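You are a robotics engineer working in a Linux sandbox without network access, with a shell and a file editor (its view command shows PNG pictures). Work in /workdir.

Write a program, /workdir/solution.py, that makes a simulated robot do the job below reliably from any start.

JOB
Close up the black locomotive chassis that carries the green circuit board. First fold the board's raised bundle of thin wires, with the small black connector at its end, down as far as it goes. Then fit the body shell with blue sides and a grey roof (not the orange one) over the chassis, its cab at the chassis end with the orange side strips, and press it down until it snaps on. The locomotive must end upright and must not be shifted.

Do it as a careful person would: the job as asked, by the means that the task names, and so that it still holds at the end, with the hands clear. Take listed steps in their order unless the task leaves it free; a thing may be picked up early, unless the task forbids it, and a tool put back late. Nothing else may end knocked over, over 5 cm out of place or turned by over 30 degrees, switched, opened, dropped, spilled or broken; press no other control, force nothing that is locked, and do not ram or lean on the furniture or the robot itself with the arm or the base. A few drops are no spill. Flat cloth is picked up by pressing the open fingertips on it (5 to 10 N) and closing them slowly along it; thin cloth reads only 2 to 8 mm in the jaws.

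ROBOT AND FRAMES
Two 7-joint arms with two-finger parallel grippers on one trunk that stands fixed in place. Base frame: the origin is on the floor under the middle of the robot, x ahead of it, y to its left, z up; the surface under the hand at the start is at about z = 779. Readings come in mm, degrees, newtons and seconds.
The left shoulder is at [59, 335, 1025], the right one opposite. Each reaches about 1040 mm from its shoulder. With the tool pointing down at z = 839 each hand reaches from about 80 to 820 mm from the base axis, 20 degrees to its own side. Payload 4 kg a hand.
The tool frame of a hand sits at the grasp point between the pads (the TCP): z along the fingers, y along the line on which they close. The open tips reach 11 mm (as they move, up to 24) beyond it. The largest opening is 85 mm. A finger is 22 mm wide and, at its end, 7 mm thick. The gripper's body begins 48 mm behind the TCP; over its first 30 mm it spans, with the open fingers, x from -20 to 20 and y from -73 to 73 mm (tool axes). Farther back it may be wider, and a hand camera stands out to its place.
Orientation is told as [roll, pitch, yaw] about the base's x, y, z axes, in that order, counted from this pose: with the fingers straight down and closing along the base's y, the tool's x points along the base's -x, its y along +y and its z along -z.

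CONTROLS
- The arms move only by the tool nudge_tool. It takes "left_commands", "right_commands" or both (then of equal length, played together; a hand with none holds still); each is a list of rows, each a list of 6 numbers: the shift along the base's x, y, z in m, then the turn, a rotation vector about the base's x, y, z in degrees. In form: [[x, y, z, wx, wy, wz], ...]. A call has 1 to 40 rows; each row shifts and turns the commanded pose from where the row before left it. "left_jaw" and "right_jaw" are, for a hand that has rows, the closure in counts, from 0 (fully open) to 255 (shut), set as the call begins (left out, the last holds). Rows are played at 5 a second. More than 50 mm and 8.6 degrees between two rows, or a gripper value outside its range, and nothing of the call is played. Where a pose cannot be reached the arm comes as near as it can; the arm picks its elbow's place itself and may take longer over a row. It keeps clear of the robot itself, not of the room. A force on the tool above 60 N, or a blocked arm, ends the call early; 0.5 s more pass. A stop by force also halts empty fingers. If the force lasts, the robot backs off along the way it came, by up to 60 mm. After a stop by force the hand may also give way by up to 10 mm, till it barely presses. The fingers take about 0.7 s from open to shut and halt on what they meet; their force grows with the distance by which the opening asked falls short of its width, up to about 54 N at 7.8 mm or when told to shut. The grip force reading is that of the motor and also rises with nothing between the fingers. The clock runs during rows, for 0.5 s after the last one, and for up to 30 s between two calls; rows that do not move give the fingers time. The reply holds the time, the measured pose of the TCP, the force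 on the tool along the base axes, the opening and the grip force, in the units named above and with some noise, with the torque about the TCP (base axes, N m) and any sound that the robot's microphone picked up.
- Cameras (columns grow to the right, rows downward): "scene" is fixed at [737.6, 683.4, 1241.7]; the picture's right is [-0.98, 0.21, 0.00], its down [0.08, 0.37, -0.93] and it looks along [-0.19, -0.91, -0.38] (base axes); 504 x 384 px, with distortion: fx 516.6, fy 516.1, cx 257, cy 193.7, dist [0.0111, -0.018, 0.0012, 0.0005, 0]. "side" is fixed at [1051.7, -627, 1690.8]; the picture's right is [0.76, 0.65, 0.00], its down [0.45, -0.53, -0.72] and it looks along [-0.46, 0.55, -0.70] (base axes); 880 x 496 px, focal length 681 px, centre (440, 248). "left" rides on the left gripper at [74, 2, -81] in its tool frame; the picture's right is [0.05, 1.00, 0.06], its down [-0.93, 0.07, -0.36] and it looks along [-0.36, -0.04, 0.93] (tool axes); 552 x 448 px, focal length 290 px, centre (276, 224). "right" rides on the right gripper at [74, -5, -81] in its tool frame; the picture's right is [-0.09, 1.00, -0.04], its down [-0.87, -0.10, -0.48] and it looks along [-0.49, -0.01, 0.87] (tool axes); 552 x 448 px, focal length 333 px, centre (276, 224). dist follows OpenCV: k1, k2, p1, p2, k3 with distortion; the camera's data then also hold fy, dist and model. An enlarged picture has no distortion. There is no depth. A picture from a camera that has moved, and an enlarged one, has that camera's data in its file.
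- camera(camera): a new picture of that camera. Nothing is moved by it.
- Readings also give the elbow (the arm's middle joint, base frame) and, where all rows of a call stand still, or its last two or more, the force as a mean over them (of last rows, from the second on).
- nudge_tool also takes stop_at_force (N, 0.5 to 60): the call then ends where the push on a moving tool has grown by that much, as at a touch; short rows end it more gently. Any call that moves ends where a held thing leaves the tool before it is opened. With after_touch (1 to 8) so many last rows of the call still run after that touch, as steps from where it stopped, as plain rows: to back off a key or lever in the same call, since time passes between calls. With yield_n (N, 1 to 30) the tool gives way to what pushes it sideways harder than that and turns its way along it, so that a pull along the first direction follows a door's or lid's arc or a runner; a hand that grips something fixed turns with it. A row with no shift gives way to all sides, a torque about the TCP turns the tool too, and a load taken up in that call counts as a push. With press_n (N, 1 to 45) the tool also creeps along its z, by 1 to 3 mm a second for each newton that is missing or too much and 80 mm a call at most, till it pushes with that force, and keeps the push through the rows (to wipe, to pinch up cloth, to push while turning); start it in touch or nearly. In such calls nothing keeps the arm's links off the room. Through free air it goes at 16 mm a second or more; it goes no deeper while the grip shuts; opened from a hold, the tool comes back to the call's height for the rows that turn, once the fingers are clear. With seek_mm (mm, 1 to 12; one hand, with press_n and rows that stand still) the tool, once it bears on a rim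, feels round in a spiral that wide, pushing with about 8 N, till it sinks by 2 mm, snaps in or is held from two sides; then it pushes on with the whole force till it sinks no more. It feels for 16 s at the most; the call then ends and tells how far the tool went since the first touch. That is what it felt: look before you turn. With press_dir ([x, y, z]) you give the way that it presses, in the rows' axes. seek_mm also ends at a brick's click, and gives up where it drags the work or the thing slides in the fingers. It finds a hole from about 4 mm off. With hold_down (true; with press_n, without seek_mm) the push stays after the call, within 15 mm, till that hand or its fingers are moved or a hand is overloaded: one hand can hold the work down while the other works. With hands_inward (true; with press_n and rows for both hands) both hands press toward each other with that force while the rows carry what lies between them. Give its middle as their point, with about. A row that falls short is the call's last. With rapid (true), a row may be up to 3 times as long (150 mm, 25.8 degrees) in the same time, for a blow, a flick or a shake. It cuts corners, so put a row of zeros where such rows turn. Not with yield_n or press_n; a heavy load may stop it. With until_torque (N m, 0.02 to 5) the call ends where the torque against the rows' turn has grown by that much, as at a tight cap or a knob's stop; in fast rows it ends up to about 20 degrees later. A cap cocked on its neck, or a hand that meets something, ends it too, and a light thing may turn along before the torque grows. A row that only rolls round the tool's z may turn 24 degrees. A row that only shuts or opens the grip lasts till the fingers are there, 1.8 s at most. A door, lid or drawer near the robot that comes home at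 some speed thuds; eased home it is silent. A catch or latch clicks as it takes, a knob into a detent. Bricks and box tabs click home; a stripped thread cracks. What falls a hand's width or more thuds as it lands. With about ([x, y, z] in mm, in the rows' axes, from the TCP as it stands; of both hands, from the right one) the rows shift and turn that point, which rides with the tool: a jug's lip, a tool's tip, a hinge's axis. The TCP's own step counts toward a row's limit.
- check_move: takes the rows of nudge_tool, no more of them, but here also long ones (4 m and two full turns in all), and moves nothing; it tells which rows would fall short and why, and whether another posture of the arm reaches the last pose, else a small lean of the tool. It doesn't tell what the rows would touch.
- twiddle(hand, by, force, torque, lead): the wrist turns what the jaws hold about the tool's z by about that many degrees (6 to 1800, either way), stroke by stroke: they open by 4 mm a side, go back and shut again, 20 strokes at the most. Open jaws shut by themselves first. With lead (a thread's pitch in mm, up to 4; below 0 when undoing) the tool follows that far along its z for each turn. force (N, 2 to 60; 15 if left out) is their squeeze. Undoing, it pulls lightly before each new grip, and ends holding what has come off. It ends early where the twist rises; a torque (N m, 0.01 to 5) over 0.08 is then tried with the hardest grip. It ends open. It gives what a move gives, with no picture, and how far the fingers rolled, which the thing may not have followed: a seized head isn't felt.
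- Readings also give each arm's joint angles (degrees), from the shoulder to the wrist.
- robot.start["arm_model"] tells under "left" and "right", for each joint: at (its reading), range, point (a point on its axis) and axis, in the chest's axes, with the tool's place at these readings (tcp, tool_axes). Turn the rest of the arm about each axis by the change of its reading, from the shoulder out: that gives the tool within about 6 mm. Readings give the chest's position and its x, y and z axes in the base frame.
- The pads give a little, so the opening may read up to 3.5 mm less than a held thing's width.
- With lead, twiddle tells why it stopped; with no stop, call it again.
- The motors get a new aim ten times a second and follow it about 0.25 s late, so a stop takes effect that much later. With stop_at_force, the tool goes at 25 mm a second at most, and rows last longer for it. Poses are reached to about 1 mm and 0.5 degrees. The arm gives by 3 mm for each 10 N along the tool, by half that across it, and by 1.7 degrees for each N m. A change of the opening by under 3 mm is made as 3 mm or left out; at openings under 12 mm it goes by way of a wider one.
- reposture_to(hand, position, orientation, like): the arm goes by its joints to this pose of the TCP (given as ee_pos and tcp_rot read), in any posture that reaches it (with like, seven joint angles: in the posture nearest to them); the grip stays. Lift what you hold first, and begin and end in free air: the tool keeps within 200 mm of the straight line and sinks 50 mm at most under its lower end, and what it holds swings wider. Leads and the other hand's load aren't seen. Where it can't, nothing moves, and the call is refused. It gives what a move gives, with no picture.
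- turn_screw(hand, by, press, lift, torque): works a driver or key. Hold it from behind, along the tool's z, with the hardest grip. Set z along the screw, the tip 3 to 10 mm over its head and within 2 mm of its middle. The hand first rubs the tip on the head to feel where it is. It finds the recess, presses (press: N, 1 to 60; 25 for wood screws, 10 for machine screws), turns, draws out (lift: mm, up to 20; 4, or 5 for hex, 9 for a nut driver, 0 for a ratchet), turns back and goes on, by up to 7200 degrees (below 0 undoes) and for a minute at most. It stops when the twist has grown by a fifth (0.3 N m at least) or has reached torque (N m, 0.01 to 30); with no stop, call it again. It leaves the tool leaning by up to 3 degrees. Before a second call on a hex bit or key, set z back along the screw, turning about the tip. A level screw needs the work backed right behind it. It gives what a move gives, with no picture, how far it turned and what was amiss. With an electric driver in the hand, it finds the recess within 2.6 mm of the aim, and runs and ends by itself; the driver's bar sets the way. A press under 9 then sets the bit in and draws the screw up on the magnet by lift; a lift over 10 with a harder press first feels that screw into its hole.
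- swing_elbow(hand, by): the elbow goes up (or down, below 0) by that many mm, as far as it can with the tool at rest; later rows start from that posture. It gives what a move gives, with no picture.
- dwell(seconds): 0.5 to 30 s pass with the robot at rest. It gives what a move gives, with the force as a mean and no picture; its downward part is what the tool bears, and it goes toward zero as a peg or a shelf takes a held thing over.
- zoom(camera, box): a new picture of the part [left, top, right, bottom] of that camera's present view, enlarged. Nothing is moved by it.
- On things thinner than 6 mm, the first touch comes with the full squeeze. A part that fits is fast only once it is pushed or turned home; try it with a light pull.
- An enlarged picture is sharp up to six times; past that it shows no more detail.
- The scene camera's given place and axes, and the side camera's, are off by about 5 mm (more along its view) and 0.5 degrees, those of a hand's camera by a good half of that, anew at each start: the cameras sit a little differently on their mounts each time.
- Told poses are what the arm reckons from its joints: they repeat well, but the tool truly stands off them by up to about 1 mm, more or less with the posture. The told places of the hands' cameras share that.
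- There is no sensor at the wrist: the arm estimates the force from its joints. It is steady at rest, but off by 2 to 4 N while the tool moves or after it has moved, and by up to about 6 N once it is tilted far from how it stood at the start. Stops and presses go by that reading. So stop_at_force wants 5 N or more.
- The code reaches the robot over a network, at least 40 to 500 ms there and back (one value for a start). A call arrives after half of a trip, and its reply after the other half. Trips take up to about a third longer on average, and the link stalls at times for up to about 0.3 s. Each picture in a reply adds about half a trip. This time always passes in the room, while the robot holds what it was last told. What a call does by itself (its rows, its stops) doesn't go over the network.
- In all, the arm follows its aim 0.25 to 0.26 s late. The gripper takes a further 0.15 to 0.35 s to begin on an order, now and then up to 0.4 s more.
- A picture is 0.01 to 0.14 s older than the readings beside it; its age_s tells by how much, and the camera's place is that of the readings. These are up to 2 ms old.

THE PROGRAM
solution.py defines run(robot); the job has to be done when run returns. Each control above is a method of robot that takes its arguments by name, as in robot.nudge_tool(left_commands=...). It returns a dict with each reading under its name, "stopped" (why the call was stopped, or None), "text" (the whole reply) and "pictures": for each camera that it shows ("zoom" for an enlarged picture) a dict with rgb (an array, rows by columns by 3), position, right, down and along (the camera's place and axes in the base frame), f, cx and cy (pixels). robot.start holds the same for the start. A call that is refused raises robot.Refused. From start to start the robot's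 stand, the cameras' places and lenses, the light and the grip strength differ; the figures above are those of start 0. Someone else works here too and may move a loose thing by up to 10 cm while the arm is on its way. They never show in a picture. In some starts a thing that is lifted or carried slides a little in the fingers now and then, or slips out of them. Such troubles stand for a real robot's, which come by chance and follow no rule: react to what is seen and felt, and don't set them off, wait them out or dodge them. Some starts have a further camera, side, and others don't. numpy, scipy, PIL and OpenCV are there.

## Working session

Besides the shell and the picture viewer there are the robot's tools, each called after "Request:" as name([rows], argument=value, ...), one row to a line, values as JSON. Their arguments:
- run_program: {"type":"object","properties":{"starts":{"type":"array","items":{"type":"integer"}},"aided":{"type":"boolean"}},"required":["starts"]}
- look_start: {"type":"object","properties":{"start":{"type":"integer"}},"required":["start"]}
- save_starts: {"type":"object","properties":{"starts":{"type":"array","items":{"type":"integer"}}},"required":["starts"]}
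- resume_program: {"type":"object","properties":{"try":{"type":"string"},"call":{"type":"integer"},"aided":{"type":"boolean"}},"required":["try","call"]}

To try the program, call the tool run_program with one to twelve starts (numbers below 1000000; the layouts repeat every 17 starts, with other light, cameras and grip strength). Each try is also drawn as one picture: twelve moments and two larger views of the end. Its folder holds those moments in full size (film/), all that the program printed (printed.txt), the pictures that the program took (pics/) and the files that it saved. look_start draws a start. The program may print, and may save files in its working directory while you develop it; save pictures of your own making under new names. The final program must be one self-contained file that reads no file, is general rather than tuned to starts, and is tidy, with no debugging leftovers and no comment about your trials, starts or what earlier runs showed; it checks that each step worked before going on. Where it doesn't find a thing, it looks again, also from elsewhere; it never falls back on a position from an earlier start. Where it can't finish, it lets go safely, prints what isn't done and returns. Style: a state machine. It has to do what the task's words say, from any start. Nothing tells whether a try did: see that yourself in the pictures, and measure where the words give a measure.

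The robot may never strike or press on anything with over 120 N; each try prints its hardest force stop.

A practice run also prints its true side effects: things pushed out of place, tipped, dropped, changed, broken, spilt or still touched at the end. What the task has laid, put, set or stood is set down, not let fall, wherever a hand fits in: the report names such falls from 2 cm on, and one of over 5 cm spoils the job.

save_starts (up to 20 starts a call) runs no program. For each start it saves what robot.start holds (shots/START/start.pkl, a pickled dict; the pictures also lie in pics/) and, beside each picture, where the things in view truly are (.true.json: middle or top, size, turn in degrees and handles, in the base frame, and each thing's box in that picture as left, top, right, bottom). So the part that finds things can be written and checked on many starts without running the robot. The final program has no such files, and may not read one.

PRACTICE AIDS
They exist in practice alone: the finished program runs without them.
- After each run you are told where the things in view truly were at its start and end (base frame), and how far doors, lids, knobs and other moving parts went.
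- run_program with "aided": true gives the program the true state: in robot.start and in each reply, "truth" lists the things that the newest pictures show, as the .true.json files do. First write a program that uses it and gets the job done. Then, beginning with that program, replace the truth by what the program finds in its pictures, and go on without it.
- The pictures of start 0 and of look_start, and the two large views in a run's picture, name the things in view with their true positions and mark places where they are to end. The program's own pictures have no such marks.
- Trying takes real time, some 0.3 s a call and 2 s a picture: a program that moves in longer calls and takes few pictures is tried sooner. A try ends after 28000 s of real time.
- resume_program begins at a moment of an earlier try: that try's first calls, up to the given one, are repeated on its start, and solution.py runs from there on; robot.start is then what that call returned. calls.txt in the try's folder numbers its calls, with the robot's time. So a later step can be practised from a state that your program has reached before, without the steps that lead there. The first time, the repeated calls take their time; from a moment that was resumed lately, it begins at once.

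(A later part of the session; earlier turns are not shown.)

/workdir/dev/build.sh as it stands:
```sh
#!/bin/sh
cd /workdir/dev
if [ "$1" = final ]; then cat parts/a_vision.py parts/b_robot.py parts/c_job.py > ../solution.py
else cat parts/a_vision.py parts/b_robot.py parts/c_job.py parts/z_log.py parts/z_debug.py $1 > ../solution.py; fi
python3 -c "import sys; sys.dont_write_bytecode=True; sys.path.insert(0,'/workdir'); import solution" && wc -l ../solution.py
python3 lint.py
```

Request:
run_program(starts=[2008,2003], aided=true)

```text
start 2008: the program ran to its end; ended at 269 s after 182 calls; force stops 0; side effects: none; picture: runs/048_start2008/film.png
truly, at the start (base frame, mm): wire harness middle [634.0, 87.0, 852.0], turned to -40.0 degrees (shut -100.0, open 0.0); locomotive chassis middle [645.0, 38.0, 821.0], turned -75.0 degrees; harness socket middle [631.0, 100.0, 858.0], turned to -25.0 degrees (shut -25.0, open 90.0); blue spare shell middle [462.0, -35.0, 799.0], turned -80.0 degrees; front truck middle [627.0, 105.0, 809.0], turned to -0.0 degrees (shut 0.0, open 4.0); five-pin plug middle [666.0, 92.0, 840.0], turned -58.0 degrees; roller stand middle [624.0, 117.0, 791.0], turned -75.0 degrees; sound decoder middle [645.0, 41.0, 841.0], turned -75.0 degrees; steel probe middle [563.0, 40.0, 784.0], turned -53.0 degrees; rear lamp lead middle [697.0, 81.0, 844.0]; motor flywheel middle [644.0, 43.0, 826.0], turned to 0.0 degrees (shut 0.0, open 360.0); roller stand middle [632.0, 88.0, 791.0], turned -75.0 degrees; locomotive shell middle [705.0, 85.0, 846.0], turned -76.0 degrees; track cleaning block middle [630.0, 381.0, 792.0], turned -93.0 degrees; wedge foam cradle middle [694.0, 82.0, 807.0]; rear coupler middle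 [673.0, -66.0, 809.0], turned to 0.0 degrees (shut 0.0, open 18.0)
truly, at the end (base frame, mm): wire harness middle [634.0, 86.0, 842.0], turned to -99.6 degrees (shut -100.0, open 0.0); locomotive chassis middle [645.0, 38.0, 821.0], turned -75.0 degrees; harness socket middle [632.0, 97.0, 835.0], turned to -23.3 degrees (shut -25.0, open 90.0); five-pin plug middle [666.0, 92.0, 839.0], turned -59.0 degrees; front truck middle [627.0, 105.0, 809.0], turned to -0.0 degrees (shut 0.0, open 4.0); sound decoder middle [645.0, 40.0, 841.0], turned -75.0 degrees; blue spare shell middle [645.0, 39.0, 837.0], turned -75.0 degrees; steel probe middle [563.0, 40.0, 784.0], turned -53.0 degrees; roller stand middle [624.0, 117.0, 791.0], turned -75.0 degrees; motor flywheel middle [644.0, 43.0, 826.0], turned to -0.8 degrees (shut 0.0, open 360.0); rear lamp lead middle [697.0, 81.0, 844.0]; speaker lead middle [703.0, 80.0, 846.0]; locomotive shell middle [706.0, 85.0, 846.0], turned -76.0 degrees; roller stand middle [632.0, 87.0, 791.0], turned -75.0 degrees; kitchen scale middle [381.0, -649.0, 791.0], turned -88.0 degrees; wedge foam cradle middle [695.0, 83.0, 807.0]
truly, parts that move: wire harness turns from -100 (shut) to 0 (open) degrees: -40 at the start, -99.7 to -40 on the way, -99.6 at the end; harness socket turns from -25 (shut) to 90 (open) degrees: -25 at the start, -25 to -23.3 on the way, -23.3 at the end; front truck turns from 0 (shut) to 4 (open) degrees: -0 at the start, -0.1 to 0.1 on the way, -0 at the end; motor flywheel turns from 0 (shut) to 360 (open) degrees: 0 at the start, -0.8 to 0 on the way, -0.8 at the end; rear coupler turns from 0 (shut) to 18 (open) degrees: 0 at the start, 0 to 0 on the way, -0 at the end; rear truck swivel turns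 from 0 (shut) to 9 (open) degrees: -0 at the start, -0.2 to -0 on the way, -0 at the end; rear truck turns from 0 (shut) to 4 (open) degrees: 0 at the start, -0.1 to 0.1 on the way, 0 at the end; front truck swivel turns from 0 (shut) to 9 (open) degrees: -0 at the start, -0 to -0 on the way, 0 at the end
folded True fitted True sounds snap lean 25 {'CHECK_HARNESS': 3, 'FOLD_HARNESS': 2, 'FIND_SHELL': 3, 'PICK_SHELL': 3, 'SIGHT_SEAT': 4, 'LOWER_SHELL': 4, 'CHECK_FIT': 2}

start 2003: the program ran to its end; ended at 228 s after 133 calls; force stops 0; side effects: none; picture: runs/048_start2003/film.png
truly, at the start (base frame, mm): wire harness middle [721.0, 26.0, 855.0], turned to -40.0 degrees (shut -100.0, open 0.0); locomotive chassis middle [726.0, -25.0, 824.0], turned -83.0 degrees; blue spare shell middle [525.0, -70.0, 802.0], turned -66.0 degrees; rear coupler middle [738.0, -131.0, 812.0], turned to 0.0 degrees (shut 0.0, open 18.0); rear truck swivel middle [733.0, -86.0, 815.0], turned to -0.0 degrees (shut 0.0, open 9.0); rear truck middle [733.0, -89.0, 811.0], turned to 0.0 degrees (shut 0.0, open 4.0); sound decoder middle [725.0, -22.0, 844.0], turned -83.0 degrees; harness socket middle [720.0, 39.0, 861.0], turned to -25.0 degrees (shut -25.0, open 90.0); steel probe middle [635.0, 1.0, 787.0], turned -116.0 degrees; roller stand middle [735.0, -102.0, 794.0], turned -83.0 degrees; motor flywheel middle [725.0, -20.0, 829.0], turned to 0.0 degrees (shut 0.0, open 360.0); roller stand middle [731.0, -71.0, 794.0], turned -83.0 degrees; front truck swivel middle [718.0, 41.0, 815.0], turned to -0.0 degrees (shut 0.0, open 9.0); front truck middle [717.0, 44.0, 811.0], turned to -0.0 degrees (shut 0.0, open 4.0); roller stand middle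 [716.0, 56.0, 794.0], turned -83.0 degrees; boxed speaker middle [805.0, -51.0, 842.0], turned -84.0 degrees
truly, at the end (base frame, mm): wire harness middle [721.0, 24.0, 845.0], turned to -99.0 degrees (shut -100.0, open 0.0); locomotive chassis middle [725.0, -25.0, 824.0], turned -83.0 degrees; kitchen scale middle [365.0, -667.0, 793.0], turned -97.0 degrees; harness socket middle [720.0, 36.0, 838.0], turned to -25.2 degrees (shut -25.0, open 90.0); steel probe middle [635.0, 1.0, 787.0], turned -116.0 degrees; front truck swivel middle [717.0, 42.0, 815.0], turned to -0.2 degrees (shut 0.0, open 9.0); front truck middle [717.0, 44.0, 811.0], turned to -0.0 degrees (shut 0.0, open 4.0); kitchen scale tare button middle [273.0, -712.0, 804.0], slid to -0.0 (shut 0.0, open 2.0); roller stand middle [716.0, 57.0, 794.0], turned -83.0 degrees; five-pin plug middle [753.0, 25.0, 842.0], turned -67.0 degrees; sound decoder middle [725.0, -22.0, 844.0], turned -83.0 degrees; blue spare shell middle [725.0, -24.0, 840.0], turned -83.0 degrees; motor flywheel middle [725.0, -20.0, 829.0], turned to -1.5 degrees (shut 0.0, open 360.0); roller stand middle [719.0, 26.0, 794.0], turned -83.0 degrees; rear lamp lead middle [782.0, 10.0, 847.0]; speaker lead middle [788.0, 8.0, 849.0]
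truly, parts that move: wire harness turns from -100 (shut) to 0 (open) degrees: -40 at the start, -99.2 to -40 on the way, -99 at the end; rear coupler turns from 0 (shut) to 18 (open) degrees: 0 at the start, 0 to 0 on the way, 0 at the end; rear truck swivel turns from 0 (shut) to 9 (open) degrees: -0 at the start, -0.3 to -0 on the way, -0.2 at the end; rear truck turns from 0 (shut) to 4 (open) degrees: 0 at the start, -0.1 to 0.1 on the way, 0 at the end; harness socket turns from -25 (shut) to 90 (open) degrees: -25 at the start, -25.2 to -25 on the way, -25.2 at the end; motor flywheel turns from 0 (shut) to 360 (open) degrees: 0 at the start, -1.5 to 0 on the way, -1.5 at the end; front truck swivel turns from 0 (shut) to 9 (open) degrees: -0 at the start, -0.3 to -0 on the way, -0.2 at the end; front truck turns from 0 (shut) to 4 (open) degrees: -0 at the start, -0.1 to -0 on the way, -0 at the end
folded True fitted True sounds snap lean 25 {'CHECK_HARNESS': 3, 'FOLD_HARNESS': 2, 'FIND_SHELL': 2, 'PICK_SHELL': 2, 'SIGHT_SEAT': 2, 'CHECK_FIT': 2}
```

```bash
cd /workdir && for s in 2008 2003; do sed -n '/== PICK_SHELL/,$p' runs/048_start$s/log.txt | grep -E "^==|held|settled|FORCED|ended|^end" | sed -E 's/ +/ /g; s/shot [0-9]+ \| harness [-0-9. ]+shell//; s/\.0,/,/g; s/\.0\]/]/g' | cut -c1-125; echo; done
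```

```text
== PICK_SHELL t 63.5  [462, -35, 799] -80.0 0 ch [645, 38, 821]
 FORCED high grip
== SIGHT_SEAT t 90.4  [462, -35, 883] -80.0 0 ch [645, 38, 821]
 held True 22.7 15.9 [ -9.94 0.48 -12.55 -0.00 11.66 -0.24] vs seat [51.00 88.06 27.39 -0.01 11.76 -0.12]
== FIND_SHELL t 105.1  [464, -36, 799] -80.0 0 ch [645, 38, 821]
== PICK_SHELL t 108.8  [464, -36, 799] -80.0 0 ch [645, 38, 821]
== SIGHT_SEAT t 133.5  [463, -36, 880] -80.0 0 ch [645, 38, 821]
 held True 22.7 14.8 [-0.34 0.36 1.06 -0.00 -0.40 -0.43] vs seat [60.96 87.60 40.99 -0.09 -0.30 -0.47]
 held True 22.7 15.2 [-0.17 0.36 1.25 -0.00 -0.35 -0.40] vs seat [ 0.35 50.15 42.05 -0.00 0.05 0.05]
== LOWER_SHELL t 138.8  [597, 26, 878] -75.0 0 ch [645, 38, 821]
 held True 22.7 15.1 [-0.30 0.39 1.31 -0.00 -0.55 -0.31] vs seat [-0.39 2.18 41.80 0.09 -0.05 0.09]
 settled [-0.29 2.15 33.20 0.09 -0.05 0.09]
 held True 22.7 16.3 [-0.18 0.46 1.03 -0.00 -0.69 -0.29] vs seat [-0.05 1.49 25.14 -0.28 -0.29 0.19]
== LOWER_SHELL t 145.6  [643, 39, 879] -75.0 0 ch [646, 38, 821]
 held True 22.7 15.3 [ 0.22 0.13 1.07 -0.01 -0.75 -0.21] vs seat [ 0.57 -1.31 41.66 0.26 -0.25 0.21]
 settled [-0.42 -1.36 34.63 0.17 0.05 0.05]
 held True 22.7 15.1 [-0.12 0.56 1.49 -0.01 -0.74 -0.19] vs seat [-0.59 -1.08 26.16 0.17 0.06 0.07]
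== SIGHT_SEAT t 152.8  [646, 39, 878] -75.0 0 ch [646, 38, 821]
 held True 22.7 15.6 [-0.21 0.56 1.17 -0.01 -0.73 -0.20] vs seat [60.57 88.29 40.90 0.08 -0.63 -0.19]
 held True 22.7 15.9 [-0.11 0.46 1.00 -0.01 -0.66 -0.18] vs seat [ 0.38 49.73 41.45 0.08 -0.06 -0.15]
== LOWER_SHELL t 158.7  [597, 26, 877] -75.0 0 ch [646, 38, 821]
 held True 22.7 15.1 [-0.14 0.60 0.99 -0.01 -0.76 -0.15] vs seat [ 0.34 0.34 41.54 0.08 -0.16 -0.11]
 FORCED regrip
== FIND_SHELL t 172.4  [463, -36, 799] -80.0 0 ch [646, 38, 821]
== PICK_SHELL t 176.4  [463, -36, 799] -80.0 0 ch [646, 38, 821]
== SIGHT_SEAT t 200.6  [463, -36, 879] -80.0 0 ch [646, 38, 821]
 held True 22.7 17.0 [-0.14 0.37 0.43 0.00 -0.12 -0.46] vs seat [60.81 88.08 40.76 0.00 -0.32 -0.48]
 held True 22.7 17.1 [ 0.12 0.53 0.42 -0.00 -0.26 -0.37] vs seat [ 0.50 50.50 42.07 0.09 -0.36 -0.05]
== LOWER_SHELL t 205.9  [597, 26, 878] -75.0 0 ch [646, 38, 821]
 held True 22.7 16.4 [-0.09 0.38 0.22 0.00 -0.03 -0.34] vs seat [-0.02 0.61 41.74 0.09 0.27 -0.02]
 settled [ 0.19 0.93 33.68 0.09 -0.13 -0.02]
== SEAT_SHELL t 211.4  [644, 39, 847] -75.0 0 ch [646, 38, 821]
 held True 22.7 16.5 [ 0.38 0.20 0.34 0.00 -0.15 -0.30] vs seat [-0.03 -0.07 1.71 0.09 -0.35 0.01]
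== CHECK_FIT t 218.8  [645, 39, 838] -75.0 0 ch [646, 38, 821]
== PRESS_SHELL t 222.6  [645, 39, 838] -75.0 0 ch [646, 38, 821]
== CHECK_FIT t 260.8  [645, 39, 837] -75.0 0 ch [645, 38, 821]
== WITHDRAW t 264.5  [645, 39, 837] -75.0 0 ch [645, 38, 821]
end | harness -99.6 -23.3 shell [645, 39, 837] -75.0 0 ch [645, 38, 821]

== PICK_SHELL t 70.8  [525, -70, 802] -66.0 0 ch [726, -25, 824]
 FORCED high grip
== SIGHT_SEAT t 100.7  [525, -70, 887] -66.0 0 ch [726, -25, 824]
 held True 22.8 22.7 [ -8.93 -0.03 -12.19 -0.00 11.20 -0.08] vs seat [50.34 84.51 32.15 -0.10 11.30 0.00]
== FIND_SHELL t 116.9  [526, -69, 802] -66.0 0 ch [726, -25, 824]
== PICK_SHELL t 121.4  [526, -69, 802] -66.0 0 ch [726, -25, 824]
== SIGHT_SEAT t 148.4  [525, -69, 882] -66.0 0 ch [726, -25, 824]
 held True 22.8 22.2 [ 0.39 0.02 0.02 -0.00 -0.59 -0.02] vs seat [60.12 84.45 45.26 -0.09 -0.59 0.07]
 held True 22.8 21.7 [ 0.66 0.02 0.04 -0.00 -0.40 0.08] vs seat [ 0.71 50.13 42.10 -0.09 -0.00 0.10]
== LOWER_SHELL t 155.1  [676, -29, 881] -83.0 0 ch [726, -25, 824]
 held True 22.8 21.5 [ 0.37 -0.36 -0.27 -0.00 -0.58 -0.02] vs seat [ 0.29 2.00 42.19 0.09 -0.18 0.02]
 settled [-0.09 1.34 34.49 0.09 -0.18 0.02]
== SEAT_SHELL t 161.9  [724, -24, 851] -83.0 0 ch [725, -25, 824]
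 held True 22.8 21.6 [ 0.14 -0.28 -0.13 -0.01 -0.48 0.10] vs seat [-0.34 0.37 1.76 -0.01 -0.28 0.08]
== CHECK_FIT t 170.5  [725, -24, 841] -83.0 0 ch [726, -25, 824]
== PRESS_SHELL t 174.5  [725, -24, 841] -83.0 0 ch [726, -25, 824]
== CHECK_FIT t 217.7  [725, -24, 840] -83.0 0 ch [725, -25, 824]
== WITHDRAW t 221.8  [725, -24, 840] -83.0 0 ch [725, -25, 824]
end | harness -99.0 -25.2 shell [725, -24, 840] -83.0 0 ch [725, -25, 824]
```

```bash
cd /workdir && dev/build.sh final && cp solution.py dev/final_v4.py && rm -rf dev/parts_v4 && cp -r dev/parts dev/parts_v4 && md5sum solution.py && diff dev/final_v3.py solution.py | grep '^[<>]' | grep '^>' | cut -c3-
```

```text
1030 ../solution.py
undefined: set() set() set()
unused: set() long: []
119f8fc021a023df73b2b29557e82b57  solution.py
RIM_ENDS = ((-92, 0, 0), (92, 0, 0))
        return self.play(rows + [[0.0] * 6] * rest, end, **options)

    def play(self, rows, end, **options):
        """Reach target with an exact heading. Every turn ends a little off and a very small
        one isn't made at all, so swing out and back till the heading is good."""
        free = self.move(target, SLOW)
        for swing in (0.8, -1, 1.2, -1.4) * 2:
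            if not free or abs(miss[2]) < 0.12 and norm(miss) < 0.4:
            free = self.play([[0, 0, 0, 0, 0, swing], [0, 0, 0, 0, 0, -swing]], self.aim)
        return free
MOST_SAG, MOST_SWING = 8, 10                    # of the shell in the fingers, before it is gripped anew
TURNING_ROOM, FINGER_ROOM = 50, 62              # from the chassis's middle, to level or to grip the shell
    def grip_is_good(self):
        if not self.update_held():
            return False
        slide = to_twist(inv(GRIP_POINT) @ self.grasp @ self.held @ GRIP_POINT)
        return slide[2] > -MOST_SAG and abs(slide[4]) < MOST_SWING

        """At which the hand, and the shell as it hangs there, pass over the chassis."""
        hang = GRIP_POINT[2, 3]
        if self.held is not None:
            hang = self.hand.pose[2, 3] - apply(self.hand.pose @ self.held, RIM_ENDS)[:, 2].min()
        return self.chassis[2, 3] + CARRY_HEIGHT + hang

    def rise_clear(self, step=CARRY):
        return self.hand.rise_to(self.clear_height, step)
    def leave_track(self):
        """Go up, then sideways without turning, to where the shell can't sweep the chassis."""
        missing = TURNING_ROOM - self.off_track(self.hand.aim)
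        return self.rise_clear() and (
            missing < 5 or self.hand.move(shift(*missing * self.chassis[:3, 1]) @ self.hand.aim, CARRY))
            self.leave_track()
        if not (self.leave_track() and self.hand.move(self.top_view(), CARRY, rest=2) and self.grip_is_good()):
        if not (self.hand.move(self.seat(CARRY_HEIGHT, TURNING_ROOM), CARRY, rest=1) and self.grip_is_good()):
        if not (self.hand.move(self.seat(CARRY_HEIGHT, *offset), CARRY, rest=1) and self.grip_is_good()
        self.update_held()
        self.rise_clear(SLOW)
            self.hand.move(self.seat(PAST_BOARD_HEIGHT, aside), SLOW)
        self.rise_clear(SLOW)
```

Request:
run_program(starts=[3000,3001,3002,3003,3004,3005,3006,3007,3008,3009,3010,3011], aided=false)

```text
start 3000: the program ran to its end; ended at 189 s after 128 calls; force stops 0; side effects: none; picture: runs/049_start3000/film.png
truly, at the start (base frame, mm): wire harness middle [788.0, 41.0, 854.0], turned to -40.0 degrees (shut -100.0, open 0.0); locomotive chassis middle [796.0, -9.0, 824.0], turned -78.0 degrees; blue spare shell middle [599.0, -74.0, 802.0], turned -71.0 degrees; steel probe middle [709.0, -3.0, 786.0], turned -103.0 degrees; sound decoder middle [796.0, -6.0, 844.0], turned -78.0 degrees; harness socket middle [786.0, 54.0, 861.0], turned to -25.0 degrees (shut -25.0, open 90.0); motor flywheel middle [795.0, -4.0, 828.0], turned to 0.0 degrees (shut 0.0, open 360.0)
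truly, at the end (base frame, mm): locomotive chassis middle [796.0, -9.0, 824.0], turned -78.0 degrees; kitchen scale middle [489.0, -678.0, 793.0], turned -92.0 degrees; kitchen scale tare button middle [401.0, -730.0, 803.0], slid to -0.0 (shut 0.0, open 2.0); steel probe middle [709.0, -3.0, 786.0], turned -103.0 degrees; front truck middle [782.0, 59.0, 811.0], turned to 0.0 degrees (shut 0.0, open 4.0)
truly, parts that move: wire harness turns from -100 (shut) to 0 (open) degrees: -40 at the start, -99.7 to -40 on the way, -99.4 at the end; harness socket turns from -25 (shut) to 90 (open) degrees: -25 at the start, -27.9 to -24 on the way, -24 at the end; motor flywheel turns from 0 (shut) to 360 (open) degrees: 0 at the start, 0 to 1.9 on the way, 1.5 at the end; front truck turns from 0 (shut) to 4 (open) degrees: -0 at the start, -0.1 to 0.1 on the way, 0 at the end; rear truck turns from 0 (shut) to 4 (open) degrees: 0 at the start, -0.2 to 0.1 on the way, 0 at the end; orange motor lead turns from 0 (shut) to 40 (open) degrees: 0 at the start, 0 to 0 on the way, 0 at the end; front truck swivel turns from 0 (shut) to 9 (open) degrees: -0 at the start, -0 to -0 on the way, 0 at the end; front truck leading wheelset turns from 0 (shut) to 360 (open) degrees: -0 at the start, -0 to -0 on the way, -0 at the end

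start 3001: the program ran to its end; ended at 156 s after 107 calls; force stops 0; side effects: none; picture: runs/049_start3001/film.png
truly, at the start (base frame, mm): wire harness middle [603.0, 107.0, 849.0], turned to -40.0 degrees (shut -100.0, open 0.0); locomotive chassis middle [613.0, 57.0, 819.0], turned -77.0 degrees; blue spare shell middle [431.0, -20.0, 796.0], turned -64.0 degrees; harness socket middle [601.0, 120.0, 856.0], turned to -25.0 degrees (shut -25.0, open 90.0); sound decoder middle [612.0, 60.0, 838.0], turned -77.0 degrees; rear truck swivel middle [627.0, -3.0, 809.0], turned to -0.0 degrees (shut 0.0, open 9.0); rear truck middle [628.0, -5.0, 805.0], turned to 0.0 degrees (shut 0.0, open 4.0); motor flywheel middle [612.0, 62.0, 823.0], turned to 0.0 degrees (shut 0.0, open 360.0); roller stand middle [631.0, -18.0, 788.0], turned -77.0 degrees; steel probe middle [545.0, 96.0, 781.0], turned -68.0 degrees; roller stand middle [624.0, 13.0, 788.0], turned -77.0 degrees; front truck middle [597.0, 125.0, 806.0], turned to -0.0 degrees (shut 0.0, open 4.0); five-pin plug middle [635.0, 111.0, 837.0], turned -60.0 degrees; boxed speaker middle [695.0, 40.0, 837.0], turned -78.0 degrees; front truck trailing wheelset middle [601.0, 108.0, 800.0], turned to -0.0 degrees (shut 0.0, open 360.0); roller stand middle [594.0, 137.0, 788.0], turned -77.0 degrees
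truly, at the end (base frame, mm): wire harness middle [604.0, 106.0, 840.0], turned to -99.0 degrees (shut -100.0, open 0.0); locomotive chassis middle [613.0, 58.0, 819.0], turned -77.0 degrees; harness socket middle [601.0, 118.0, 832.0], turned to -25.0 degrees (shut -25.0, open 90.0); five-pin plug middle [635.0, 111.0, 837.0], turned -60.0 degrees; sound decoder middle [613.0, 60.0, 838.0], turned -77.0 degrees; front truck middle [597.0, 125.0, 806.0], turned to -0.0 degrees (shut 0.0, open 4.0); blue spare shell middle [613.0, 59.0, 834.0], turned -76.0 degrees; steel probe middle [545.0, 96.0, 781.0], turned -68.0 degrees; rear lamp lead middle [665.0, 99.0, 841.0]; front truck trailing wheelset middle [601.0, 108.0, 800.0], turned to 0.1 degrees (shut 0.0, open 360.0); motor flywheel middle [612.0, 63.0, 823.0], turned to 1.3 degrees (shut 0.0, open 360.0); speaker lead middle [671.0, 98.0, 843.0]; roller stand middle [594.0, 137.0, 788.0], turned -77.0 degrees; locomotive shell middle [674.0, 103.0, 843.0], turned -78.0 degrees; roller stand middle [601.0, 108.0, 788.0], turned -77.0 degrees; wedge foam cradle middle [663.0, 100.0, 804.0]
truly, parts that move: wire harness turns from -100 (shut) to 0 (open) degrees: -40 at the start, -99.1 to -40 on the way, -99 at the end; harness socket turns from -25 (shut) to 90 (open) degrees: -25 at the start, -25 to -25 on the way, -25 at the end; rear truck swivel turns from 0 (shut) to 9 (open) degrees: -0 at the start, -0.1 to -0 on the way, -0 at the end; rear truck turns from 0 (shut) to 4 (open) degrees: 0 at the start, -0.1 to 0.1 on the way, 0 at the end; motor flywheel turns from 0 (shut) to 360 (open) degrees: 0 at the start, -0.2 to 3.1 on the way, 1.3 at the end; front truck turns from 0 (shut) to 4 (open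) degrees: -0 at the start, -0.1 to 0.1 on the way, -0 at the end; front truck trailing wheelset turns from 0 (shut) to 360 (open) degrees: -0 at the start, -0 to 0.2 on the way, 0.1 at the end; front truck swivel turns from 0 (shut) to 9 (open) degrees: -0 at the start, -0 to -0 on the way, 0 at the end

start 3002: the program ran to its end; ended at 145 s after 113 calls; force stops 0; side effects: none; picture: runs/049_start3002/film.png
truly, at the start (base frame, mm): wire harness middle [645.0, 125.0, 845.0], turned to -40.0 degrees (shut -100.0, open 0.0); locomotive chassis middle [658.0, 75.0, 814.0], turned -74.0 degrees; harness socket middle [642.0, 137.0, 851.0], turned to -25.0 degrees (shut -25.0, open 90.0); blue spare shell middle [461.0, -16.0, 792.0], turned -61.0 degrees; front truck swivel middle [639.0, 139.0, 805.0], turned to -0.0 degrees (shut 0.0, open 9.0); front truck middle [638.0, 142.0, 802.0], turned to -0.0 degrees (shut 0.0, open 4.0); five-pin plug middle [677.0, 130.0, 833.0], turned -56.0 degrees; sound decoder middle [657.0, 78.0, 834.0], turned -74.0 degrees; roller stand middle [635.0, 154.0, 784.0], turned -74.0 degrees; rear lamp lead middle [708.0, 120.0, 837.0]; motor flywheel middle [656.0, 80.0, 819.0], turned to 0.0 degrees (shut 0.0, open 360.0); speaker lead middle [714.0, 119.0, 839.0]; track cleaning block middle [606.0, 432.0, 785.0], turned -56.0 degrees; locomotive shell middle [717.0, 124.0, 839.0], turned -75.0 degrees; roller stand middle [643.0, 125.0, 784.0], turned -74.0 degrees; wedge foam cradle middle [705.0, 121.0, 800.0]
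truly, at the end (base frame, mm): wire harness middle [646.0, 123.0, 835.0], turned to -99.0 degrees (shut -100.0, open 0.0); locomotive chassis middle [658.0, 76.0, 814.0], turned -74.0 degrees; harness socket middle [643.0, 135.0, 828.0], turned to -25.1 degrees (shut -25.0, open 90.0); five-pin plug middle [677.0, 130.0, 832.0], turned -58.0 degrees; sound decoder middle [657.0, 79.0, 834.0], turned -74.0 degrees; front truck middle [639.0, 142.0, 802.0], turned to -0.0 degrees (shut 0.0, open 4.0); blue spare shell middle [658.0, 77.0, 830.0], turned -74.0 degrees; motor flywheel middle [657.0, 81.0, 819.0], turned to 1.3 degrees (shut 0.0, open 360.0); roller stand middle [635.0, 154.0, 784.0], turned -74.0 degrees; rear lamp lead middle [709.0, 120.0, 837.0]; speaker lead middle [714.0, 119.0, 839.0]; locomotive shell middle [718.0, 124.0, 839.0], turned -75.0 degrees; roller stand middle [643.0, 125.0, 784.0], turned -74.0 degrees; steel probe middle [598.0, 23.0, 777.0], turned -88.0 degrees; kitchen scale middle [409.0, -617.0, 784.0], turned -87.0 degrees; wedge foam cradle middle [706.0, 121.0, 800.0]
truly, parts that move: wire harness turns from -100 (shut) to 0 (open) degrees: -40 at the start, -99 to -40 on the way, -99 at the end; harness socket turns from -25 (shut) to 90 (open) degrees: -25 at the start, -25.2 to -25 on the way, -25.1 at the end; front truck swivel turns from 0 (shut) to 9 (open) degrees: -0 at the start, -0 to 0.2 on the way, 0.2 at the end; front truck turns from 0 (shut) to 4 (open) degrees: -0 at the start, -0.2 to -0 on the way, -0 at the end; motor flywheel turns from 0 (shut) to 360 (open) degrees: 0 at the start, 0 to 1.4 on the way, 1.3 at the end; rear truck swivel turns from 0 (shut) to 9 (open) degrees: -0 at the start, -0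 to 0.1 on the way, 0.1 at the end; rear truck turns from 0 (shut) to 4 (open) degrees: 0 at the start, -0.1 to 0 on the way, 0 at the end; rear truck leading wheelset turns from 0 (shut) to 360 (open) degrees: 0 at the start, 0 to 0.1 on the way, 0.1 at the end

start 3003: the program ran to its end; ended at 166 s after 109 calls; force stops 0; side effects: none; picture: runs/049_start3003/film.png
truly, at the start (base frame, mm): wire harness middle [661.0, 134.0, 841.0], turned to -40.0 degrees (shut -100.0, open 0.0); locomotive chassis middle [676.0, 85.0, 810.0], turned -71.0 degrees; blue spare shell middle [495.0, -19.0, 788.0], turned -81.0 degrees; harness socket middle [658.0, 146.0, 847.0], turned to -25.0 degrees (shut -25.0, open 90.0); steel probe middle [563.0, 96.0, 773.0], turned -86.0 degrees; front truck middle [654.0, 151.0, 797.0], turned to -0.0 degrees (shut 0.0, open 4.0); track cleaning block middle [620.0, 457.0, 780.0], turned -101.0 degrees; sound decoder middle [675.0, 87.0, 830.0], turned -71.0 degrees; roller stand middle [650.0, 163.0, 780.0], turned -71.0 degrees; five-pin plug middle [693.0, 140.0, 829.0], turned -54.0 degrees; red track feeder middle [548.0, 522.0, 780.0]; rear truck swivel middle [695.0, 26.0, 801.0], turned to -0.0 degrees (shut 0.0, open 9.0); rear coupler middle [710.0, -17.0, 798.0], turned to 0.0 degrees (shut 0.0, open 18.0); rear truck middle [696.0, 24.0, 797.0], turned to 0.0 degrees (shut 0.0, open 4.0); motor flywheel middle [674.0, 90.0, 815.0], turned to 0.0 degrees (shut 0.0, open 360.0); black track feeder middle [562.0, 526.0, 781.0]
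truly, at the end (base frame, mm): locomotive chassis middle [676.0, 85.0, 810.0], turned -72.0 degrees; steel probe middle [563.0, 96.0, 773.0], turned -86.0 degrees; five-pin plug middle [693.0, 140.0, 829.0], turned -54.0 degrees; sound decoder middle [675.0, 88.0, 830.0], turned -72.0 degrees; front truck middle [654.0, 151.0, 797.0], turned to -0.0 degrees (shut 0.0, open 4.0); blue spare shell middle [675.0, 86.0, 826.0], turned -71.0 degrees; motor flywheel middle [674.0, 90.0, 815.0], turned to 4.6 degrees (shut 0.0, open 360.0); roller stand middle [650.0, 163.0, 780.0], turned -71.0 degrees; rear lamp lead middle [724.0, 131.0, 833.0]; speaker lead middle [730.0, 130.0, 835.0]; roller stand middle [659.0, 134.0, 780.0], turned -71.0 degrees; locomotive shell middle [733.0, 135.0, 835.0], turned -73.0 degrees; kitchen scale middle [452.0, -617.0, 779.0], turned -85.0 degrees; wedge foam cradle middle [721.0, 132.0, 796.0]; kitchen scale tare button middle [371.0, -679.0, 790.0], slid to -0.0 (shut 0.0, open 2.0); rear truck leading wheelset middle [690.0, 41.0, 792.0], turned to 0.3 degrees (shut 0.0, open 360.0)
truly, parts that move: wire harness turns from -100 (shut) to 0 (open) degrees: -40 at the start, -99.1 to -40 on the way, -99.1 at the end; harness socket turns from -25 (shut) to 90 (open) degrees: -25 at the start, -25 to -24.7 on the way, -24.7 at the end; front truck turns from 0 (shut) to 4 (open) degrees: -0 at the start, -0.1 to 0.1 on the way, -0 at the end; rear truck swivel turns from 0 (shut) to 9 (open) degrees: -0 at the start, -0 to -0 on the way, 0 at the end; rear coupler turns from 0 (shut) to 18 (open) degrees: 0 at the start, 0 to 0 on the way, 0 at the end; rear truck turns from 0 (shut) to 4 (open) degrees: 0 at the start, -0.1 to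 0.1 on the way, 0 at the end; motor flywheel turns from 0 (shut) to 360 (open) degrees: 0 at the start, 0 to 4.6 on the way, 4.6 at the end; orange motor lead turns from 0 (shut) to 40 (open) degrees: 0 at the start, 0 to 0 on the way, 0 at the end

start 3004: the program ran to its end; ended at 343 s after 187 calls; force stops 0; side effects: none; picture: runs/049_start3004/film.png
truly, at the start (base frame, mm): wire harness middle [641.0, 219.0, 844.0], turned to -40.0 degrees (shut -100.0, open 0.0); locomotive chassis middle [656.0, 171.0, 813.0], turned -70.0 degrees; track cleaning block middle [621.0, 520.0, 783.0], turned -65.0 degrees; red track feeder middle [519.0, 606.0, 783.0]; black track feeder middle [534.0, 609.0, 784.0]; harness socket middle [637.0, 232.0, 850.0], turned to -25.0 degrees (shut -25.0, open 90.0); mixing cup middle [631.0, 622.0, 799.0], turned -101.0 degrees; front truck middle [633.0, 236.0, 800.0], turned to -0.0 degrees (shut 0.0, open 4.0); throttle speed knob middle [536.0, 714.0, 829.0], turned to 0.0 degrees (shut 0.0, open 270.0); headlight lead middle [696.0, 239.0, 842.0]; blue spare shell middle [479.0, 83.0, 791.0], turned -66.0 degrees; five-pin plug middle [672.0, 226.0, 832.0], turned -53.0 degrees; roller stand middle [629.0, 248.0, 783.0], turned -70.0 degrees; rear lamp lead middle [704.0, 218.0, 836.0]; locomotive shell middle [712.0, 222.0, 838.0], turned -72.0 degrees; roller stand middle [639.0, 219.0, 783.0], turned -70.0 degrees
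truly, at the end (base frame, mm): wire harness middle [642.0, 218.0, 834.0], turned to -99.4 degrees (shut -100.0, open 0.0); locomotive chassis middle [656.0, 171.0, 813.0], turned -70.0 degrees; harness socket middle [638.0, 229.0, 827.0], turned to -23.9 degrees (shut -25.0, open 90.0); sound decoder middle [655.0, 174.0, 833.0], turned -70.0 degrees; blue spare shell middle [656.0, 172.0, 829.0], turned -71.0 degrees; steel probe middle [537.0, 140.0, 776.0], turned -50.0 degrees; five-pin plug middle [672.0, 226.0, 831.0], turned -54.0 degrees; motor flywheel middle [654.0, 176.0, 818.0], turned to 1.9 degrees (shut 0.0, open 360.0); front truck middle [633.0, 236.0, 800.0], turned to -0.0 degrees (shut 0.0, open 4.0); rear lamp lead middle [704.0, 218.0, 836.0]; kitchen scale middle [447.0, -535.0, 782.0], turned -84.0 degrees; speaker lead middle [710.0, 217.0, 838.0]; kitchen scale tare button middle [368.0, -599.0, 793.0], slid to -0.0 (shut 0.0, open 2.0); locomotive shell middle [713.0, 223.0, 838.0], turned -71.0 degrees; roller stand middle [629.0, 248.0, 783.0], turned -70.0 degrees; roller stand middle [639.0, 220.0, 783.0], turned -70.0 degrees
truly, parts that move: wire harness turns from -100 (shut) to 0 (open) degrees: -40 at the start, -99.8 to -40 on the way, -99.4 at the end; harness socket turns from -25 (shut) to 90 (open) degrees: -25 at the start, -25.8 to -23.9 on the way, -23.9 at the end; front truck turns from 0 (shut) to 4 (open) degrees: -0 at the start, -0.1 to -0 on the way, -0 at the end; throttle speed knob turns from 0 (shut) to 270 (open) degrees: 0 at the start, 0 to 0 on the way, 0 at the end; kitchen scale tare button slides from 0 (shut) to 2 (open) mm: -0 at the start, -0 to -0 on the way, -0 at the end; motor flywheel turns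 from 0 (shut) to 360 (open) degrees: 0 at the start, 0 to 1.9 on the way, 1.9 at the end; rear truck swivel turns from 0 (shut) to 9 (open) degrees: -0 at the start, -0.1 to 0.1 on the way, 0.1 at the end; rear coupler turns from 0 (shut) to 18 (open) degrees: 0 at the start, 0 to 0 on the way, -0 at the end
A move of the left hand ended early: stopped in row 4 (left hand): the held thing left the tool; the commanded pose is now the measured one
A move of the left hand ended early: stopped in row 4 (left hand): the held thing left the tool; the commanded pose is now the measured one
A move of the left hand ended early: stopped in row 15 (left hand): the held thing left the tool; the commanded pose is now the measured one

start 3005: the program ran to its end; ended at 188 s after 122 calls; force stops 0; side effects: none; picture: runs/049_start3005/film.png
truly, at the start (base frame, mm): locomotive chassis middle [663.0, 141.0, 811.0], turned -70.0 degrees; blue spare shell middle [488.0, 39.0, 789.0], turned -50.0 degrees; track cleaning block middle [601.0, 487.0, 782.0], turned -110.0 degrees; red track feeder middle [520.0, 575.0, 781.0]; black track feeder middle [535.0, 578.0, 782.0]; harness socket middle [643.0, 202.0, 848.0], turned to -25.0 degrees (shut -25.0, open 90.0); throttle speed knob middle [535.0, 683.0, 827.0], turned to 0.0 degrees (shut 0.0, open 270.0); mixing cup middle [690.0, 548.0, 797.0], turned -65.0 degrees; steel probe middle [551.0, 112.0, 774.0], turned -93.0 degrees; rear coupler middle [700.0, 41.0, 799.0], turned to 0.0 degrees (shut 0.0, open 18.0); sound decoder middle [662.0, 144.0, 831.0], turned -70.0 degrees; rear truck middle [685.0, 81.0, 798.0], turned to 0.0 degrees (shut 0.0, open 4.0); front truck middle [639.0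, 206.0, 799.0], turned to -0.0 degrees (shut 0.0, open 4.0); five-pin plug middle [678.0, 197.0, 830.0], turned -52.0 degrees; roller stand middle [634.0, 218.0, 781.0], turned -70.0 degrees; roller stand middle [690.0, 69.0, 781.0], turned -70.0 degrees
truly, at the end (base frame, mm): locomotive chassis middle [663.0, 142.0, 811.0], turned -69.0 degrees; harness socket middle [644.0, 200.0, 825.0], turned to -24.3 degrees (shut -25.0, open 90.0); sound decoder middle [662.0, 144.0, 831.0], turned -69.0 degrees; blue spare shell middle [662.0, 143.0, 827.0], turned -70.0 degrees; five-pin plug middle [678.0, 197.0, 830.0], turned -52.0 degrees; steel probe middle [551.0, 112.0, 774.0], turned -93.0 degrees; front truck middle [639.0, 207.0, 799.0], turned to -0.0 degrees (shut 0.0, open 4.0); motor flywheel middle [661.0, 147.0, 816.0], turned to 4.1 degrees (shut 0.0, open 360.0); speaker lead middle [716.0, 188.0, 836.0]; roller stand middle [634.0, 219.0, 781.0], turned -70.0 degrees; locomotive shell middle [718.0, 194.0, 836.0], turned -71.0 degrees; roller stand middle [645.0, 190.0, 781.0], turned -70.0 degrees; kitchen scale middle [463.0, -567.0, 781.0], turned -83.0 degrees; kitchen scale tare button middle [385.0, -632.0, 791.0], slid to -0.0 (shut 0.0, open 2.0); rear truck leading wheelset middle [679.0, 99.0, 793.0], turned to 0.3 degrees (shut 0.0, open 360.0); wedge foam cradle middle [707.0, 190.0, 797.0]
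truly, parts that move: harness socket turns from -25 (shut) to 90 (open) degrees: -25 at the start, -26.8 to -24 on the way, -24.3 at the end; throttle speed knob turns from 0 (shut) to 270 (open) degrees: 0 at the start, 0 to 0 on the way, 0 at the end; rear coupler turns from 0 (shut) to 18 (open) degrees: 0 at the start, 0 to 0 on the way, -0 at the end; rear truck turns from 0 (shut) to 4 (open) degrees: 0 at the start, -0.2 to 0.1 on the way, 0 at the end; front truck turns from 0 (shut) to 4 (open) degrees: -0 at the start, -0.2 to 0.1 on the way, -0 at the end; rear truck swivel turns from 0 (shut) to 9 (open) degrees: -0 at the start, -0 to 0.1 on the way, 0.1 at the end; motor flywheel turns from 0 (shut) to 360 (open) degrees: 0 at the start, 0 to 4.1 on the way, 4.1 at the end; throttle light key slides from 0 (shut) to 2 (open) mm: -0 at the start, -0 to -0 on the way, -0 at the end

start 3006: the program ran to its end; ended at 146 s after 103 calls; force stops 0; side effects: none; picture: runs/049_start3006/film.png
truly, at the start (base frame, mm): wire harness middle [721.0, 26.0, 855.0], turned to -40.0 degrees (shut -100.0, open 0.0); locomotive chassis middle [726.0, -25.0, 824.0], turned -83.0 degrees; blue spare shell middle [525.0, -70.0, 802.0], turned -66.0 degrees; harness socket middle [720.0, 39.0, 861.0], turned to -25.0 degrees (shut -25.0, open 90.0); steel probe middle [635.0, 1.0, 787.0], turned -116.0 degrees; front truck middle [717.0, 44.0, 811.0], turned to -0.0 degrees (shut 0.0, open 4.0); sound decoder middle [725.0, -22.0, 844.0], turned -83.0 degrees; roller stand middle [716.0, 56.0, 794.0], turned -83.0 degrees; five-pin plug middle [754.0, 25.0, 843.0], turned -66.0 degrees; motor flywheel middle [725.0, -20.0, 829.0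], turned to 0.0 degrees (shut 0.0, open 360.0); roller stand middle [719.0, 26.0, 794.0], turned -83.0 degrees; headlight lead middle [779.0, 33.0, 853.0]; rear lamp lead middle [782.0, 10.0, 847.0]; speaker lead middle [788.0, 8.0, 849.0]; rear truck swivel middle [733.0, -86.0, 815.0], turned to -0.0 degrees (shut 0.0, open 9.0); rear coupler middle [738.0, -131.0, 812.0], turned to 0.0 degrees (shut 0.0, open 18.0)
truly, at the end (base frame, mm): wire harness middle [722.0, 25.0, 845.0], turned to -98.8 degrees (shut -100.0, open 0.0); locomotive chassis middle [726.0, -24.0, 824.0], turned -83.0 degrees; kitchen scale middle [365.0, -667.0, 793.0], turned -97.0 degrees; harness socket middle [721.0, 37.0, 838.0], turned to -25.8 degrees (shut -25.0, open 90.0); steel probe middle [635.0, 1.0, 787.0], turned -116.0 degrees; front truck middle [717.0, 44.0, 811.0], turned to -0.0 degrees (shut 0.0, open 4.0); kitchen scale tare button middle [273.0, -712.0, 804.0], slid to -0.0 (shut 0.0, open 2.0); roller stand middle [716.0, 57.0, 794.0], turned -83.0 degrees; five-pin plug middle [753.0, 26.0, 842.0], turned -67.0 degrees; sound decoder middle [725.0, -22.0, 844.0], turned -83.0 degrees; blue spare shell middle [725.0, -23.0, 840.0], turned -83.0 degrees; motor flywheel middle [725.0, -19.0, 829.0], turned to 0.0 degrees (shut 0.0, open 360.0); roller stand middle [719.0, 27.0, 794.0], turned -83.0 degrees; red track feeder middle [688.0, 430.0, 794.0]; rear lamp lead middle [782.0, 10.0, 847.0]; black track feeder middle [703.0, 430.0, 795.0]
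truly, parts that move: wire harness turns from -100 (shut) to 0 (open) degrees: -40 at the start, -98.8 to -40 on the way, -98.8 at the end; harness socket turns from -25 (shut) to 90 (open) degrees: -25 at the start, -26.1 to -25 on the way, -25.8 at the end; front truck turns from 0 (shut) to 4 (open) degrees: -0 at the start, -0.1 to -0 on the way, -0 at the end; motor flywheel turns from 0 (shut) to 360 (open) degrees: 0 at the start, 0 to 0 on the way, 0 at the end; rear truck swivel turns from 0 (shut) to 9 (open) degrees: -0 at the start, -0 to -0 on the way, 0 at the end; rear coupler turns from 0 (shut) to 18 (open) degrees: 0 at the start, 0 to 0 on the way, 0 at the end; kitchen scale tare button slides from 0 (shut) to 2 (open) mm: -0 at the start, -0 to -0 on the way, -0 at the end; rear truck turns from 0 (shut) to 4 (open) degrees: 0 at the start, -0.1 to 0 on the way, 0 at the end

start 3007: the program ran to its end; ended at 165 s after 108 calls; force stops 0; side effects: none; picture: runs/049_start3007/film.png
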